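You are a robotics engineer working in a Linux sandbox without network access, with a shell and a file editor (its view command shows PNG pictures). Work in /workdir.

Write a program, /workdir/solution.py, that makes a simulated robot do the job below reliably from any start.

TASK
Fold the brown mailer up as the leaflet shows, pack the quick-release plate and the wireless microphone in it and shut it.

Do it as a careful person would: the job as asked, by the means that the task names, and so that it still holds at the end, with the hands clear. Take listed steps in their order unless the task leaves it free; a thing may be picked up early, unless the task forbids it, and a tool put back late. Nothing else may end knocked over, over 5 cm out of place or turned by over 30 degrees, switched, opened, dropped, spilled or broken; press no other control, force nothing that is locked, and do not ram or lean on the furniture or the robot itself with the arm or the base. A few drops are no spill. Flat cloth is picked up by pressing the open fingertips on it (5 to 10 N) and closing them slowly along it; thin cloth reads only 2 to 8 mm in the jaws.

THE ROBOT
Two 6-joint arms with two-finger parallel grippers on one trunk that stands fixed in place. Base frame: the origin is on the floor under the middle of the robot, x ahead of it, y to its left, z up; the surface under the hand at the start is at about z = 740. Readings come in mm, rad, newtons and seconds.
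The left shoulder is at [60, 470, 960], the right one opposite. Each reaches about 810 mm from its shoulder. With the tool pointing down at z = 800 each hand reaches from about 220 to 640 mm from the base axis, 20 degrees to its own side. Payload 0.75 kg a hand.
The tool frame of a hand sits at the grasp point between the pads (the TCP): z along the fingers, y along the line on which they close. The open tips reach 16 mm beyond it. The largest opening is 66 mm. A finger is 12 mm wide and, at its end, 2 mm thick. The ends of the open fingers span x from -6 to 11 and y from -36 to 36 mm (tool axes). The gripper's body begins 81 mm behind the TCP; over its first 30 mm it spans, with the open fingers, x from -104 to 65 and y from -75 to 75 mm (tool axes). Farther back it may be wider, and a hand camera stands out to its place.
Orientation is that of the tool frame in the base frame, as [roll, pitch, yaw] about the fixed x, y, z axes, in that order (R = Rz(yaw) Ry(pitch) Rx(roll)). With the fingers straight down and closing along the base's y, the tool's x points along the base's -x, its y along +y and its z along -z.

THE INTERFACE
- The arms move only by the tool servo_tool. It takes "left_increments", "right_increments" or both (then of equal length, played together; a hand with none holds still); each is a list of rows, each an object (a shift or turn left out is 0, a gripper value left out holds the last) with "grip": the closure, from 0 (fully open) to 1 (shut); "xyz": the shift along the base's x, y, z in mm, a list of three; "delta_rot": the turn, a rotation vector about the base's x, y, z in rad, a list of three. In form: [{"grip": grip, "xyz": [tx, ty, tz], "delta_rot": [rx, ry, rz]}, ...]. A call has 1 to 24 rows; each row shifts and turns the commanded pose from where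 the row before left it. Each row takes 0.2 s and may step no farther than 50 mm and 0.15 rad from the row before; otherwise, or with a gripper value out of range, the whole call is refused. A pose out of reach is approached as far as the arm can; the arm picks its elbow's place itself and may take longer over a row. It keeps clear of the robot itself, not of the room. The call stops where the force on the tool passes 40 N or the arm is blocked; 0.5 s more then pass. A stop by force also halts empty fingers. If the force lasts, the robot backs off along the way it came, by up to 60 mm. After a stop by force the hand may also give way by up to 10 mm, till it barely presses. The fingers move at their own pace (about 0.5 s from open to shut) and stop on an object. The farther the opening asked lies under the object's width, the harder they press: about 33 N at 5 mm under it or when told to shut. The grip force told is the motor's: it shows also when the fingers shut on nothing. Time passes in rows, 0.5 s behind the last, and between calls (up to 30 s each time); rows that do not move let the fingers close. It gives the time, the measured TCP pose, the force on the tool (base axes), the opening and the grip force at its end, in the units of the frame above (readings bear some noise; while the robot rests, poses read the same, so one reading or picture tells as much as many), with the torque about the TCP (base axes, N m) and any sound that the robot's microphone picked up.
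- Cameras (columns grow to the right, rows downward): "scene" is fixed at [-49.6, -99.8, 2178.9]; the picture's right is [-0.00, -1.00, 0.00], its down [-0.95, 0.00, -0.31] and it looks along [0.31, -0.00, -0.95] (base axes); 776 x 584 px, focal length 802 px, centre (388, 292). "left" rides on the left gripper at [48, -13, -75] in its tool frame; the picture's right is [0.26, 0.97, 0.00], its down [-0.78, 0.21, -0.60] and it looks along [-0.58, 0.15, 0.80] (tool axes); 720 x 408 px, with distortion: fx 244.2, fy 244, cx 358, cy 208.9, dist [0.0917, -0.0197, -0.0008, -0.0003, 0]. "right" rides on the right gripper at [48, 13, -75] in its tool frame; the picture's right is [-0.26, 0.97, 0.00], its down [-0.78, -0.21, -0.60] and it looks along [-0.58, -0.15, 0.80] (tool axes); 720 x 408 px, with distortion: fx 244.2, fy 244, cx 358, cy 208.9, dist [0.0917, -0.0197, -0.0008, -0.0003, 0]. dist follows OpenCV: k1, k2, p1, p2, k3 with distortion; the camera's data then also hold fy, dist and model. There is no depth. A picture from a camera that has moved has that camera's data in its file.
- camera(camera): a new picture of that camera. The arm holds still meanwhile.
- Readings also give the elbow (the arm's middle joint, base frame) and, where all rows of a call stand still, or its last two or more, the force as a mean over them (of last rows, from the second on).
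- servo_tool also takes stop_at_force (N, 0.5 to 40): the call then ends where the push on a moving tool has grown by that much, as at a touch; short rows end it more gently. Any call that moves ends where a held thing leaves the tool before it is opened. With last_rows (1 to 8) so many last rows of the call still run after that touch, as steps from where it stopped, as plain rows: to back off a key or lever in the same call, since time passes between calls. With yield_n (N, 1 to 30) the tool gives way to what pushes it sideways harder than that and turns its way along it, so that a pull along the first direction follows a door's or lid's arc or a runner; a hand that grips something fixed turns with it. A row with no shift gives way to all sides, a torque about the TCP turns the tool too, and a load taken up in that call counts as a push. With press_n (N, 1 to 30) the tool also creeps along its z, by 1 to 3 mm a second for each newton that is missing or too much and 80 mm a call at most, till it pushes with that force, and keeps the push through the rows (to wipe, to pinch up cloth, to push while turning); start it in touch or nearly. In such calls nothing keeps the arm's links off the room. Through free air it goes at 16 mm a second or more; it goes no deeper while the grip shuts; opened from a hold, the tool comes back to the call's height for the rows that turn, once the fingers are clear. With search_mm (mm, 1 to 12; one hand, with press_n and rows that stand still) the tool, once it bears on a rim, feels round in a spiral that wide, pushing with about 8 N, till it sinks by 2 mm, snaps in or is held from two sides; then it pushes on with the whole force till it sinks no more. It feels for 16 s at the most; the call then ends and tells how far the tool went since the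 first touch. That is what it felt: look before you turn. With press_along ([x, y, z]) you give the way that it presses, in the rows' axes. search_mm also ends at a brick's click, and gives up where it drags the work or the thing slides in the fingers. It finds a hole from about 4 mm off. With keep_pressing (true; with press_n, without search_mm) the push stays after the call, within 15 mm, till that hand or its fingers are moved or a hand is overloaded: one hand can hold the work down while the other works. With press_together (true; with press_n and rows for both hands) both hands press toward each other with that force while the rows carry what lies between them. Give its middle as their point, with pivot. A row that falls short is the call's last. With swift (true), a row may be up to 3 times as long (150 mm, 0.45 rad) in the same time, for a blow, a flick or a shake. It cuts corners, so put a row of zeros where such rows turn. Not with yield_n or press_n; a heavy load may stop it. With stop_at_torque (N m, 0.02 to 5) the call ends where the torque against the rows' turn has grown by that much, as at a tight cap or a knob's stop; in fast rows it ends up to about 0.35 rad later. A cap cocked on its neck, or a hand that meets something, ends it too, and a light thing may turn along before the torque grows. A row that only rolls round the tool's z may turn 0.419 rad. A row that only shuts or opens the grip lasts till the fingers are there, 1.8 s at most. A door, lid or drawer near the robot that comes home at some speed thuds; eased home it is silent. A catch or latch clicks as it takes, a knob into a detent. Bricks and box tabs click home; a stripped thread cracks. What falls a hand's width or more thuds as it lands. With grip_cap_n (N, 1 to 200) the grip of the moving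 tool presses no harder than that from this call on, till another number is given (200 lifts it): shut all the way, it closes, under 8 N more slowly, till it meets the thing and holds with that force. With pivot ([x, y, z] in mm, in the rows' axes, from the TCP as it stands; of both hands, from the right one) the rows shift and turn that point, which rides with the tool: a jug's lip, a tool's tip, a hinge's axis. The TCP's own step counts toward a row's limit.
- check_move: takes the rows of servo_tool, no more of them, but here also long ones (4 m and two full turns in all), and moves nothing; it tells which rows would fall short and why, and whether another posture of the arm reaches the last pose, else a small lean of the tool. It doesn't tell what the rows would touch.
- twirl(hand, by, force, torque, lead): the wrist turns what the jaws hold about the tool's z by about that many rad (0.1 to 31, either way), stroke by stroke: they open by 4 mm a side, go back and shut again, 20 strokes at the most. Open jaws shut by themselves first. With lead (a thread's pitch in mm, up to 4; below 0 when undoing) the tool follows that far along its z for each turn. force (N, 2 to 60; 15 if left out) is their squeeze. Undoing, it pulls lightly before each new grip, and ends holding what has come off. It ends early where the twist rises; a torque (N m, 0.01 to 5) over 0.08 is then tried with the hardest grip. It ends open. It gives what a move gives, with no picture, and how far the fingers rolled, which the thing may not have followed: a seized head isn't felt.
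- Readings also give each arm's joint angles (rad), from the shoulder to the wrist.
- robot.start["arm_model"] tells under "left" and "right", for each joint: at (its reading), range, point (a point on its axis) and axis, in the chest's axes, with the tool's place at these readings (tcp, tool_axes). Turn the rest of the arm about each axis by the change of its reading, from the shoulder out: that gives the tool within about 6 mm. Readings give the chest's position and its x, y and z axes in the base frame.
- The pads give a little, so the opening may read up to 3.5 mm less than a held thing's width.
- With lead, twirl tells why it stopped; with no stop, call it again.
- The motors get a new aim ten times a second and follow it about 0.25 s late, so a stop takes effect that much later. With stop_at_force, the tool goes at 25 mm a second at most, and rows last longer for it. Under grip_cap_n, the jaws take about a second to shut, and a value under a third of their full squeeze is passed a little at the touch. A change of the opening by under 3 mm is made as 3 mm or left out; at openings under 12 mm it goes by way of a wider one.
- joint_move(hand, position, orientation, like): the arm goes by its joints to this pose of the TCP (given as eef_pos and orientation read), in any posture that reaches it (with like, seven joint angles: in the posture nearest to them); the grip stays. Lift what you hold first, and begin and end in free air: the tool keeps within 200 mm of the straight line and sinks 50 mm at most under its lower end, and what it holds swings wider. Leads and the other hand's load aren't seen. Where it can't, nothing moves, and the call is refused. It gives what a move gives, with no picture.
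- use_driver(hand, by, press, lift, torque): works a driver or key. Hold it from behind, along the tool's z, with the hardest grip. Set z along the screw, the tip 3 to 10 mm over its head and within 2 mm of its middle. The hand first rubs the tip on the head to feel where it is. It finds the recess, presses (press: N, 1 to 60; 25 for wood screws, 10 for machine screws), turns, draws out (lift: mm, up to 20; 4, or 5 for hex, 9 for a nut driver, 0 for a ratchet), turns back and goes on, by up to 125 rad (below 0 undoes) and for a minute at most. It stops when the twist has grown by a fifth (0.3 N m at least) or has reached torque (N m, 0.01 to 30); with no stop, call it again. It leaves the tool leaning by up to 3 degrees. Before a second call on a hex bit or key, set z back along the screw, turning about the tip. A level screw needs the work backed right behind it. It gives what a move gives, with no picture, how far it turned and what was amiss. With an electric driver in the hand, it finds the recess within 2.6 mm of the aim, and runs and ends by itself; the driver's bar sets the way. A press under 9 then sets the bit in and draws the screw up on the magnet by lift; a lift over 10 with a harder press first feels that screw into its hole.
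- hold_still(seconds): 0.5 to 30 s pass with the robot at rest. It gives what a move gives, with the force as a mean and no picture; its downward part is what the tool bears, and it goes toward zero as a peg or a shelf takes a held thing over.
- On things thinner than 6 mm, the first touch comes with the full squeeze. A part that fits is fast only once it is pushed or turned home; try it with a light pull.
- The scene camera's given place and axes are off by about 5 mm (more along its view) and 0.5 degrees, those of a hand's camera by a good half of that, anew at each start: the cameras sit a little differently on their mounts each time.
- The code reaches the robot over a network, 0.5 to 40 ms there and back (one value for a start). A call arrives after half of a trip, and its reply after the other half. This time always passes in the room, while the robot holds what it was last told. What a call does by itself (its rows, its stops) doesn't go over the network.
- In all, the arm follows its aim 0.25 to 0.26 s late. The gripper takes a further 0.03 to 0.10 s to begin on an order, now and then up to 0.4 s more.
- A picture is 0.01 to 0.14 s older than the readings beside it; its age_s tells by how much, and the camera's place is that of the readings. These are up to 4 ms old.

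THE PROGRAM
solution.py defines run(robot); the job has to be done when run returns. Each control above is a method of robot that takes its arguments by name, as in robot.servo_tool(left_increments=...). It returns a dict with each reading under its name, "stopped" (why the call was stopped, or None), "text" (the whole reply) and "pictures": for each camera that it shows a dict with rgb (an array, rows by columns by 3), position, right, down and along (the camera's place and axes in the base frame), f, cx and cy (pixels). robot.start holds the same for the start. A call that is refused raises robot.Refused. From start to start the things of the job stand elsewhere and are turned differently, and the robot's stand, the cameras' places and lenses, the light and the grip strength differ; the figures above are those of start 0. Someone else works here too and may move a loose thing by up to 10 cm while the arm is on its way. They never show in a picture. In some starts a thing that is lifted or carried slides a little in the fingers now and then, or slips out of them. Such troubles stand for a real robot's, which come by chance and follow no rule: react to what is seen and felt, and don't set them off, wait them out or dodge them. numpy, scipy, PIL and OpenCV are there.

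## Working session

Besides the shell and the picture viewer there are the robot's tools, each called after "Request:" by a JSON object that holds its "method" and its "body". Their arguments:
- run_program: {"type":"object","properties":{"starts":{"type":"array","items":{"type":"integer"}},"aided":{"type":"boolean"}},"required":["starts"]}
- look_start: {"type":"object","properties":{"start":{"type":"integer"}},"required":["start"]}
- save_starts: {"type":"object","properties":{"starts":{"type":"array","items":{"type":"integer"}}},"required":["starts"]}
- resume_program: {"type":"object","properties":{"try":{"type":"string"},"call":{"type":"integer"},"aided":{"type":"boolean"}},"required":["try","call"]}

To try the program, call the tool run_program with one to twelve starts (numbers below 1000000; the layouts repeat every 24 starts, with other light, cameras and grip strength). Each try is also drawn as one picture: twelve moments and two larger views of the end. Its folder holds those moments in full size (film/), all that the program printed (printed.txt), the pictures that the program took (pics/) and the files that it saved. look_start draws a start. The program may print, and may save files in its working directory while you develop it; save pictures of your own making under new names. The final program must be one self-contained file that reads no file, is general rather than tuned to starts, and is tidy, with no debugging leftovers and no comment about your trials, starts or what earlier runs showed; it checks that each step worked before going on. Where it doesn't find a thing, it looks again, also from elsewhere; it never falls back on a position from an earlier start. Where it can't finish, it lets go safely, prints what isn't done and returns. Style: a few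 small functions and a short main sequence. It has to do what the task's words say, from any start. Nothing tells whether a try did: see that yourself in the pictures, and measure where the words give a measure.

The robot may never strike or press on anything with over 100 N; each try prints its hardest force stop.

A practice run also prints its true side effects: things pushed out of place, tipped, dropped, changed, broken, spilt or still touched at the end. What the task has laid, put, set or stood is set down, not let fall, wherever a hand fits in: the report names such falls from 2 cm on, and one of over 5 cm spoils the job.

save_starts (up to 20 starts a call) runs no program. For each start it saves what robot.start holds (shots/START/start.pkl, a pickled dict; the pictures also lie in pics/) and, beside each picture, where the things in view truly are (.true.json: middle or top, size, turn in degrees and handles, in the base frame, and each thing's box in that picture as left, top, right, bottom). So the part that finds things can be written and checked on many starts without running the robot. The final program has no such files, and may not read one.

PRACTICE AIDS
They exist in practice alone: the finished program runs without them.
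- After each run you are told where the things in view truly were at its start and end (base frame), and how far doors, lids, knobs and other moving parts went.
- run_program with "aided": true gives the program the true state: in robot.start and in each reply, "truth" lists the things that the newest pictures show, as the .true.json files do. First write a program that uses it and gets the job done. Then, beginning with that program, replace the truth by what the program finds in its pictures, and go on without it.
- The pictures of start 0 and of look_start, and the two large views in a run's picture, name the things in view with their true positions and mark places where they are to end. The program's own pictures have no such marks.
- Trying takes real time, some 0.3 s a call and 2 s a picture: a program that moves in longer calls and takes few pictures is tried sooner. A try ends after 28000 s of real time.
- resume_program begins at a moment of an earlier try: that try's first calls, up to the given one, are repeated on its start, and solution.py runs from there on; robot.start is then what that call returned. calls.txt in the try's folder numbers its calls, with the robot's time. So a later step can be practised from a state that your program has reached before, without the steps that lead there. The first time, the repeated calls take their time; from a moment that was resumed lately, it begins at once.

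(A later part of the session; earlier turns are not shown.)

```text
truly, at the end (base frame, mm): brown mailer right wall top middle [347.0, -95.0, 805.0], turned to 80.4 degrees (shut 90.0, open 0.0); brown mailer left wall top middle [360.0, 95.0, 805.0], turned to 80.7 degrees (shut 90.0, open 0.0); brown mailer right outer wall middle [347.0, -98.0, 773.0], turned to 89.6 degrees (shut 90.0, open 0.0); brown mailer left outer wall middle [360.0, 98.0, 773.0], turned to 89.6 degrees (shut 90.0, open 0.0); brown mailer right inner wall middle [347.0, -91.0, 775.0], turned to 98.9 degrees (shut 90.0, open 0.0); brown mailer right lid wing middle [348.0, -87.0, 779.0], turned to 89.1 degrees (shut 90.0, open 0.0); brown mailer left inner wall middle [360.0, 91.0, 775.0], turned to 98.6 degrees (shut 90.0, open 0.0); brown mailer left lid wing middle [360.0, 87.0, 779.0], turned to 89.1 degrees (shut 90.0, open 0.0); brown mailer lid middle [354.0, 0.0, 802.0], turned to 91.1 degrees (shut 90.0, open 0.0); brown mailer front wall middle [292.0, 4.0, 773.0], turned to 89.2 degrees (shut 90.0, open 0.0); brown mailer tuck flap middle [295.0, 4.0, 772.0], turned to 88.5 degrees (shut 90.0, open 0.0); brown mailer back wall middle [414.0, -4.0, 773.0], turned to 91.1 degrees (shut 90.0, open 0.0)
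truly, parts that move: brown mailer right outer wall turns from 90 (shut) to 0 (open) degrees: 0 at the start, -0.1 to 92 on the way, 89.6 at the end; brown mailer right wall top turns from 90 (shut) to 0 (open) degrees: 0 at the start, 0 to 95.8 on the way, 80.4 at the end; brown mailer right inner wall turns from 90 (shut) to 0 (open) degrees: 0 at the start, 0 to 110.9 on the way, 98.9 at the end; brown mailer right front ear turns from 90 (shut) to 0 (open) degrees: -0 at the start, -16.5 to 169.8 on the way, 89.5 at the end; brown mailer right back ear turns from 90 (shut) to 0 (open) degrees: 0 at the start, -16.8 to 164.4 on the way, 89.6 at the end; brown mailer front wall turns from 90 (shut) to 0 (open) degrees: 0 at the start, 0 to 140.1 on the way, 89.2 at the end; brown mailer left wall top turns from 90 (shut) to 0 (open) degrees: 0 at the start, 0 to 98.2 on the way, 80.7 at the end; brown mailer left inner wall turns from 90 (shut) to 0 (open) degrees: 0 at the start, 0 to 108.9 on the way, 98.6 at the end
Backing off: the microphone is not where it was

start 113: the program ran to its end; ended at 244 s after 230 calls; force stops 0; side effects: none; picture: runs/075_start113/film.png
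truly, at the start (base frame, mm): brown mailer middle [365.0, -16.0, 741.0], turned -59.0 degrees; quick-release plate middle [634.0, 241.0, 748.0], turned -171.0 degrees; brown mailer inside top [368.0, -13.0, 743.0], turned -59.0 degrees; wireless microphone middle [284.0, -228.0, 749.0], turned -3.0 degrees; brown mailer right front ear middle [349.0, -168.0, 741.0], turned to -0.0 degrees (shut 90.0, open 0.0); brown mailer front wall middle [285.0, -63.0, 741.0], turned to 0.0 degrees (shut 90.0, open 0.0); brown mailer right outer wall middle [432.0, -127.0, 741.0], turned to 0.0 degrees (shut 90.0, open 0.0); brown mailer left outer wall middle [297.0, 96.0, 741.0], turned to 0.0 degrees (shut 90.0, open 0.0); brown mailer left wall top middle [279.0, 126.0, 741.0], turned to 0.0 degrees (shut 90.0, open 0.0); brown mailer left back ear middle [380.0, 137.0, 741.0], turned to 0.0 degrees (shut 90.0, open 0.0); brown mailer left inner wall middle [262.0, 155.0, 741.0], turned to 0.0 degrees (shut 90.0, open 0.0); brown mailer right wall top middle [450.0, -157.0, 741.0], turned to 0.0 degrees (shut 90.0, open 0.0); brown mailer right inner wall middle [468.0, -186.0, 741.0], turned to 0.0 degrees (shut 90.0, open 0.0); brown mailer left front ear middle [223.0, 42.0, 741.0], turned to -0.0 degrees (shut 90.0, open 0.0); brown mailer left lid wing middle [466.0, 175.0, 741.0], turned to 0.0 degrees (shut 90.0, open 0.0); brown mailer back wall middle [444.0, 33.0, 741.0], turned to -0.0 degrees (shut 90.0, open 0.0)
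truly, at the end (base frame, mm): brown mailer middle [365.0, -16.0, 741.0], turned -59.0 degrees; quick-release plate middle [396.0, 423.0, 748.0], turned 147.0 degrees; brown mailer inside top [368.0, -13.0, 743.0], turned -59.0 degrees; wireless microphone middle [284.0, -228.0, 749.0], turned -3.0 degrees; brown mailer right front ear middle [349.0, -168.0, 741.0], turned to -0.0 degrees (shut 90.0, open 0.0); brown mailer left inner wall middle [262.0, 155.0, 741.0], turned to 0.0 degrees (shut 90.0, open 0.0); brown mailer right inner wall middle [468.0, -186.0, 741.0], turned to 0.0 degrees (shut 90.0, open 0.0); brown mailer left back ear middle [380.0, 137.0, 741.0], turned to 0.0 degrees (shut 90.0, open 0.0); brown mailer left lid wing middle [466.0, 175.0, 741.0], turned to 0.0 degrees (shut 90.0, open 0.0); brown mailer right wall top middle [450.0, -157.0, 741.0], turned to 0.0 degrees (shut 90.0, open 0.0); brown mailer left wall top middle [279.0, 126.0, 741.0], turned to 0.0 degrees (shut 90.0, open 0.0); brown mailer right outer wall middle [432.0, -127.0, 741.0], turned to 0.0 degrees (shut 90.0, open 0.0); brown mailer left outer wall middle [297.0, 96.0, 741.0], turned to 0.0 degrees (shut 90.0, open 0.0); brown mailer front wall middle [285.0, -63.0, 741.0], turned to 0.0 degrees (shut 90.0, open 0.0); brown mailer left front ear middle [223.0, 42.0, 741.0], turned to -0.0 degrees (shut 90.0, open 0.0); brown mailer right back ear middle [506.0, -73.0, 741.0], turned to 0.0 degrees (shut 90.0, open 0.0)
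truly, parts that move: brown mailer right front ear turns from 90 (shut) to 0 (open) degrees: -0 at the start, -0 to -0 on the way, -0 at the end; brown mailer front wall turns from 90 (shut) to 0 (open) degrees: 0 at the start, 0 to 0 on the way, 0 at the end; brown mailer right outer wall turns from 90 (shut) to 0 (open) degrees: 0 at the start, 0 to 0 on the way, 0 at the end; brown mailer left outer wall turns from 90 (shut) to 0 (open) degrees: 0 at the start, 0 to 0 on the way, 0 at the end; brown mailer left wall top turns from 90 (shut) to 0 (open) degrees: 0 at the start, 0 to 0 on the way, 0 at the end; brown mailer left back ear turns from 90 (shut) to 0 (open) degrees: 0 at the start, 0 to 0 on the way, 0 at the end; brown mailer left inner wall turns from 90 (shut) to 0 (open) degrees: 0 at the start, 0 to 0 on the way, 0 at the end; brown mailer right wall top turns from 90 (shut) to 0 (open) degrees: 0 at the start, 0 to 0 on the way, 0 at the end
Backing off: the microphone is not where it was
Backing off: the microphone is not where it was
Backing off: the microphone is not where it was
Backing off: the microphone is not where it was
Backing off: the microphone is not where it was
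FAIL parkR the microphone keeps getting away

start 103: the program ran to its end; ended at 980 s after 626 calls; force stops 0; side effects: none; picture: runs/075_start103/film.png
truly, at the start (base frame, mm): brown mailer middle [300.0, -24.0, 741.0], turned -102.0 degrees; quick-release plate middle [489.0, 365.0, 748.0], turned -31.0 degrees; brown mailer inside top [304.0, -25.0, 743.0], turned -102.0 degrees; wireless microphone middle [382.0, -278.0, 749.0], turned 32.0 degrees; brown mailer right back ear middle [364.0, -163.0, 741.0], turned to 0.0 degrees (shut 90.0, open 0.0); brown mailer left inner wall middle [342.0, 170.0, 741.0], turned to 0.0 degrees (shut 90.0, open 0.0); brown mailer right lid wing middle [458.0, -172.0, 741.0], turned to 0.0 degrees (shut 90.0, open 0.0); brown mailer left wall top middle [335.0, 137.0, 741.0], turned to 0.0 degrees (shut 90.0, open 0.0); brown mailer right outer wall middle [272.0, -151.0, 741.0], turned to 0.0 degrees (shut 90.0, open 0.0); brown mailer back wall middle [391.0, -44.0, 741.0], turned to -0.0 degrees (shut 90.0, open 0.0); brown mailer left outer wall middle [327.0, 103.0, 741.0], turned to 0.0 degrees (shut 90.0, open 0.0); brown mailer right wall top middle [265.0, -186.0, 741.0], turned to 0.0 degrees (shut 90.0, open 0.0); brown mailer lid middle [480.0, -63.0, 741.0], turned to -0.0 degrees (shut 90.0, open 0.0); brown mailer left back ear middle [415.0, 76.0, 741.0], turned to 0.0 degrees (shut 90.0, open 0.0); brown mailer right inner wall middle [258.0, -219.0, 741.0], turned to 0.0 degrees (shut 90.0, open 0.0); brown mailer left front ear middle [236.0, 115.0, 741.0], turned to -0.0 degrees (shut 90.0, open 0.0)
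truly, at the end (base frame, mm): brown mailer middle [356.0, -1.0, 741.0], turned -91.0 degrees; brown mailer right wall top middle [355.0, -96.0, 805.0], turned to 81.4 degrees (shut 90.0, open 0.0); brown mailer left wall top middle [357.0, 95.0, 805.0], turned to 80.5 degrees (shut 90.0, open 0.0); brown mailer right outer wall middle [355.0, -99.0, 773.0], turned to 89.6 degrees (shut 90.0, open 0.0); brown mailer left outer wall middle [357.0, 98.0, 773.0], turned to 89.6 degrees (shut 90.0, open 0.0); brown mailer right inner wall middle [355.0, -92.0, 775.0], turned to 97.9 degrees (shut 90.0, open 0.0); brown mailer left inner wall middle [357.0, 91.0, 775.0], turned to 98.8 degrees (shut 90.0, open 0.0); brown mailer left lid wing middle [357.0, 87.0, 779.0], turned to 89.1 degrees (shut 90.0, open 0.0); leaflet middle [677.0, -273.0, 873.0], turned -106.0 degrees; brown mailer lid middle [357.0, -1.0, 802.0], turned to 91.2 degrees (shut 90.0, open 0.0); brown mailer front wall middle [294.0, 0.0, 773.0], turned to 89.2 degrees (shut 90.0, open 0.0); brown mailer tuck flap middle [297.0, 0.0, 772.0], turned to 88.4 degrees (shut 90.0, open 0.0); brown mailer back wall middle [417.0, -1.0, 773.0], turned to 91.1 degrees (shut 90.0, open 0.0)
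truly, parts that move: brown mailer right back ear turns from 90 (shut) to 0 (open) degrees: 0 at the start, -16.7 to 162.4 on the way, 89.6 at the end; brown mailer left inner wall turns from 90 (shut) to 0 (open) degrees: 0 at the start, 0 to 109.6 on the way, 98.8 at the end; brown mailer right lid wing turns from 90 (shut) to 0 (open) degrees: 0 at the start, 0 to 103.4 on the way, 89.1 at the end; brown mailer left wall top turns from 90 (shut) to 0 (open) degrees: 0 at the start, 0 to 98.1 on the way, 80.5 at the end; brown mailer right outer wall turns from 90 (shut) to 0 (open) degrees: 0 at the start, 0 to 93.6 on the way, 89.6 at the end; brown mailer back wall turns from 90 (shut) to 0 (open) degrees: -0 at the start, -0 to 138.4 on the way, 91.1 at the end; brown mailer left outer wall turns from 90 (shut) to 0 (open) degrees: 0 at the start, -0.1 to 90.4 on the way, 89.6 at the end; brown mailer right wall top turns from 90 (shut) to 0 (open) degrees: 0 at the start, 0 to 97 on the way, 81.4 at the end
Backing off: the item is not in the fingers
Backing off: the item is not in the fingers

start 112: the program ran to its end; ended at 1013 s after 637 calls; force stops 0; side effects: none; picture: runs/075_start112/film.png
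truly, at the start (base frame, mm): brown mailer middle [349.0, 15.0, 741.0], turned -63.0 degrees; quick-release plate middle [568.0, 308.0, 748.0], turned -68.0 degrees; brown mailer inside top [353.0, 17.0, 743.0], turned -63.0 degrees; wireless microphone middle [546.0, -235.0, 749.0], turned -74.0 degrees; brown mailer left back ear middle [376.0, 166.0, 741.0], turned to 0.0 degrees (shut 90.0, open 0.0); brown mailer left lid wing middle [465.0, 197.0, 741.0], turned to 0.0 degrees (shut 90.0, open 0.0); brown mailer left outer wall middle [291.0, 132.0, 741.0], turned to 0.0 degrees (shut 90.0, open 0.0); brown mailer left wall top middle [275.0, 163.0, 741.0], turned to 0.0 degrees (shut 90.0, open 0.0); brown mailer left inner wall middle [260.0, 193.0, 741.0], turned to 0.0 degrees (shut 90.0, open 0.0); brown mailer back wall middle [432.0, 57.0, 741.0], turned to -0.0 degrees (shut 90.0, open 0.0); brown mailer lid middle [514.0, 98.0, 741.0], turned to -0.0 degrees (shut 90.0, open 0.0); brown mailer tuck flap middle [592.0, 138.0, 741.0], turned to -0.0 degrees (shut 90.0, open 0.0); brown mailer right front ear middle [322.0, -135.0, 741.0], turned to -0.0 degrees (shut 90.0, open 0.0); brown mailer left front ear middle [212.0, 84.0, 741.0], turned to -0.0 degrees (shut 90.0, open 0.0); brown mailer right outer wall middle [407.0, -101.0, 741.0], turned to 0.0 degrees (shut 90.0, open 0.0); brown mailer right wall top middle [423.0, -132.0, 741.0], turned to 0.0 degrees (shut 90.0, open 0.0)
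truly, at the end (base frame, mm): brown mailer left wall top middle [359.0, 94.0, 805.0], turned to 81.2 degrees (shut 90.0, open 0.0); brown mailer right wall top middle [361.0, -96.0, 805.0], turned to 81.2 degrees (shut 90.0, open 0.0); brown mailer left outer wall middle [359.0, 97.0, 773.0], turned to 89.6 degrees (shut 90.0, open 0.0); brown mailer right outer wall middle [361.0, -100.0, 773.0], turned to 89.6 degrees (shut 90.0, open 0.0); brown mailer left inner wall middle [359.0, 90.0, 775.0], turned to 98.1 degrees (shut 90.0, open 0.0); brown mailer right inner wall middle [361.0, -93.0, 775.0], turned to 98.1 degrees (shut 90.0, open 0.0); brown mailer left lid wing middle [360.0, 86.0, 779.0], turned to 89.1 degrees (shut 90.0, open 0.0); brown mailer right lid wing middle [362.0, -89.0, 779.0], turned to 89.1 degrees (shut 90.0, open 0.0); brown mailer lid middle [361.0, -1.0, 802.0], turned to 91.5 degrees (shut 90.0, open 0.0); brown mailer front wall middle [298.0, -2.0, 773.0], turned to 89.3 degrees (shut 90.0, open 0.0); brown mailer tuck flap middle [301.0, -2.0, 772.0], turned to 88.1 degrees (shut 90.0, open 0.0); brown mailer back wall middle [421.0, 0.0, 773.0], turned to 90.7 degrees (shut 90.0, open 0.0)
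truly, parts that move: brown mailer left back ear turns from 90 (shut) to 0 (open) degrees: 0 at the start, -16.2 to 165.3 on the way, 89.5 at the end; brown mailer left lid wing turns from 90 (shut) to 0 (open) degrees: 0 at the start, 0 to 106.1 on the way, 89.1 at the end; brown mailer left outer wall turns from 90 (shut) to 0 (open) degrees: 0 at the start, -0.1 to 90.4 on the way, 89.6 at the end; brown mailer left wall top turns from 90 (shut) to 0 (open) degrees: 0 at the start, 0 to 98.1 on the way, 81.2 at the end; brown mailer left inner wall turns from 90 (shut) to 0 (open) degrees: 0 at the start, -0.1 to 109.5 on the way, 98.1 at the end; brown mailer back wall turns from 90 (shut) to 0 (open) degrees: -0 at the start, -0.2 to 138.2 on the way, 90.7 at the end; brown mailer lid turns from 90 (shut) to 0 (open) degrees: -0 at the start, -0.5 to 91.5 on the way, 91.5 at the end; brown mailer tuck flap turns from 90 (shut) to 0 (open) degrees: -0 at the start, -0.7 to 117.2 on the way, 88.1 at the end
Backing off: a finger has landed on the quick-release plate
Backing off: the microphone is not where it was
```

```bash
cd /workdir && ls && wc -l src/*.py
```

```text
L.pkl
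S.pkl
crop.py
design.py
design2.py
design3.py
dev
ed.py
geo.py
log.txt
maps.py
mk.sh
mkpar.py
mkvar.py
mock.py
mock2.py
mock3.py
pics
pt.py
rolls.py
runs
shots
smoke.py
solution.py
src
start0
t1.py
t10.py
t11.py
t12.py
t13.py
t14.py
t15.py
t16.py
t17.py
t18.py
t19.py
t2.py
t3.py
t4.py
t5.py
t6.py
t7.py
t8.py
t9.py
tr.py
v
   66 src/a_base.py
  273 src/b_arm.py
  132 src/c_things.py
  287 src/d_see.py
  627 src/e_steps.py
   34 src/f_main.py
   16 src/x_survey.py
 1435 total
```

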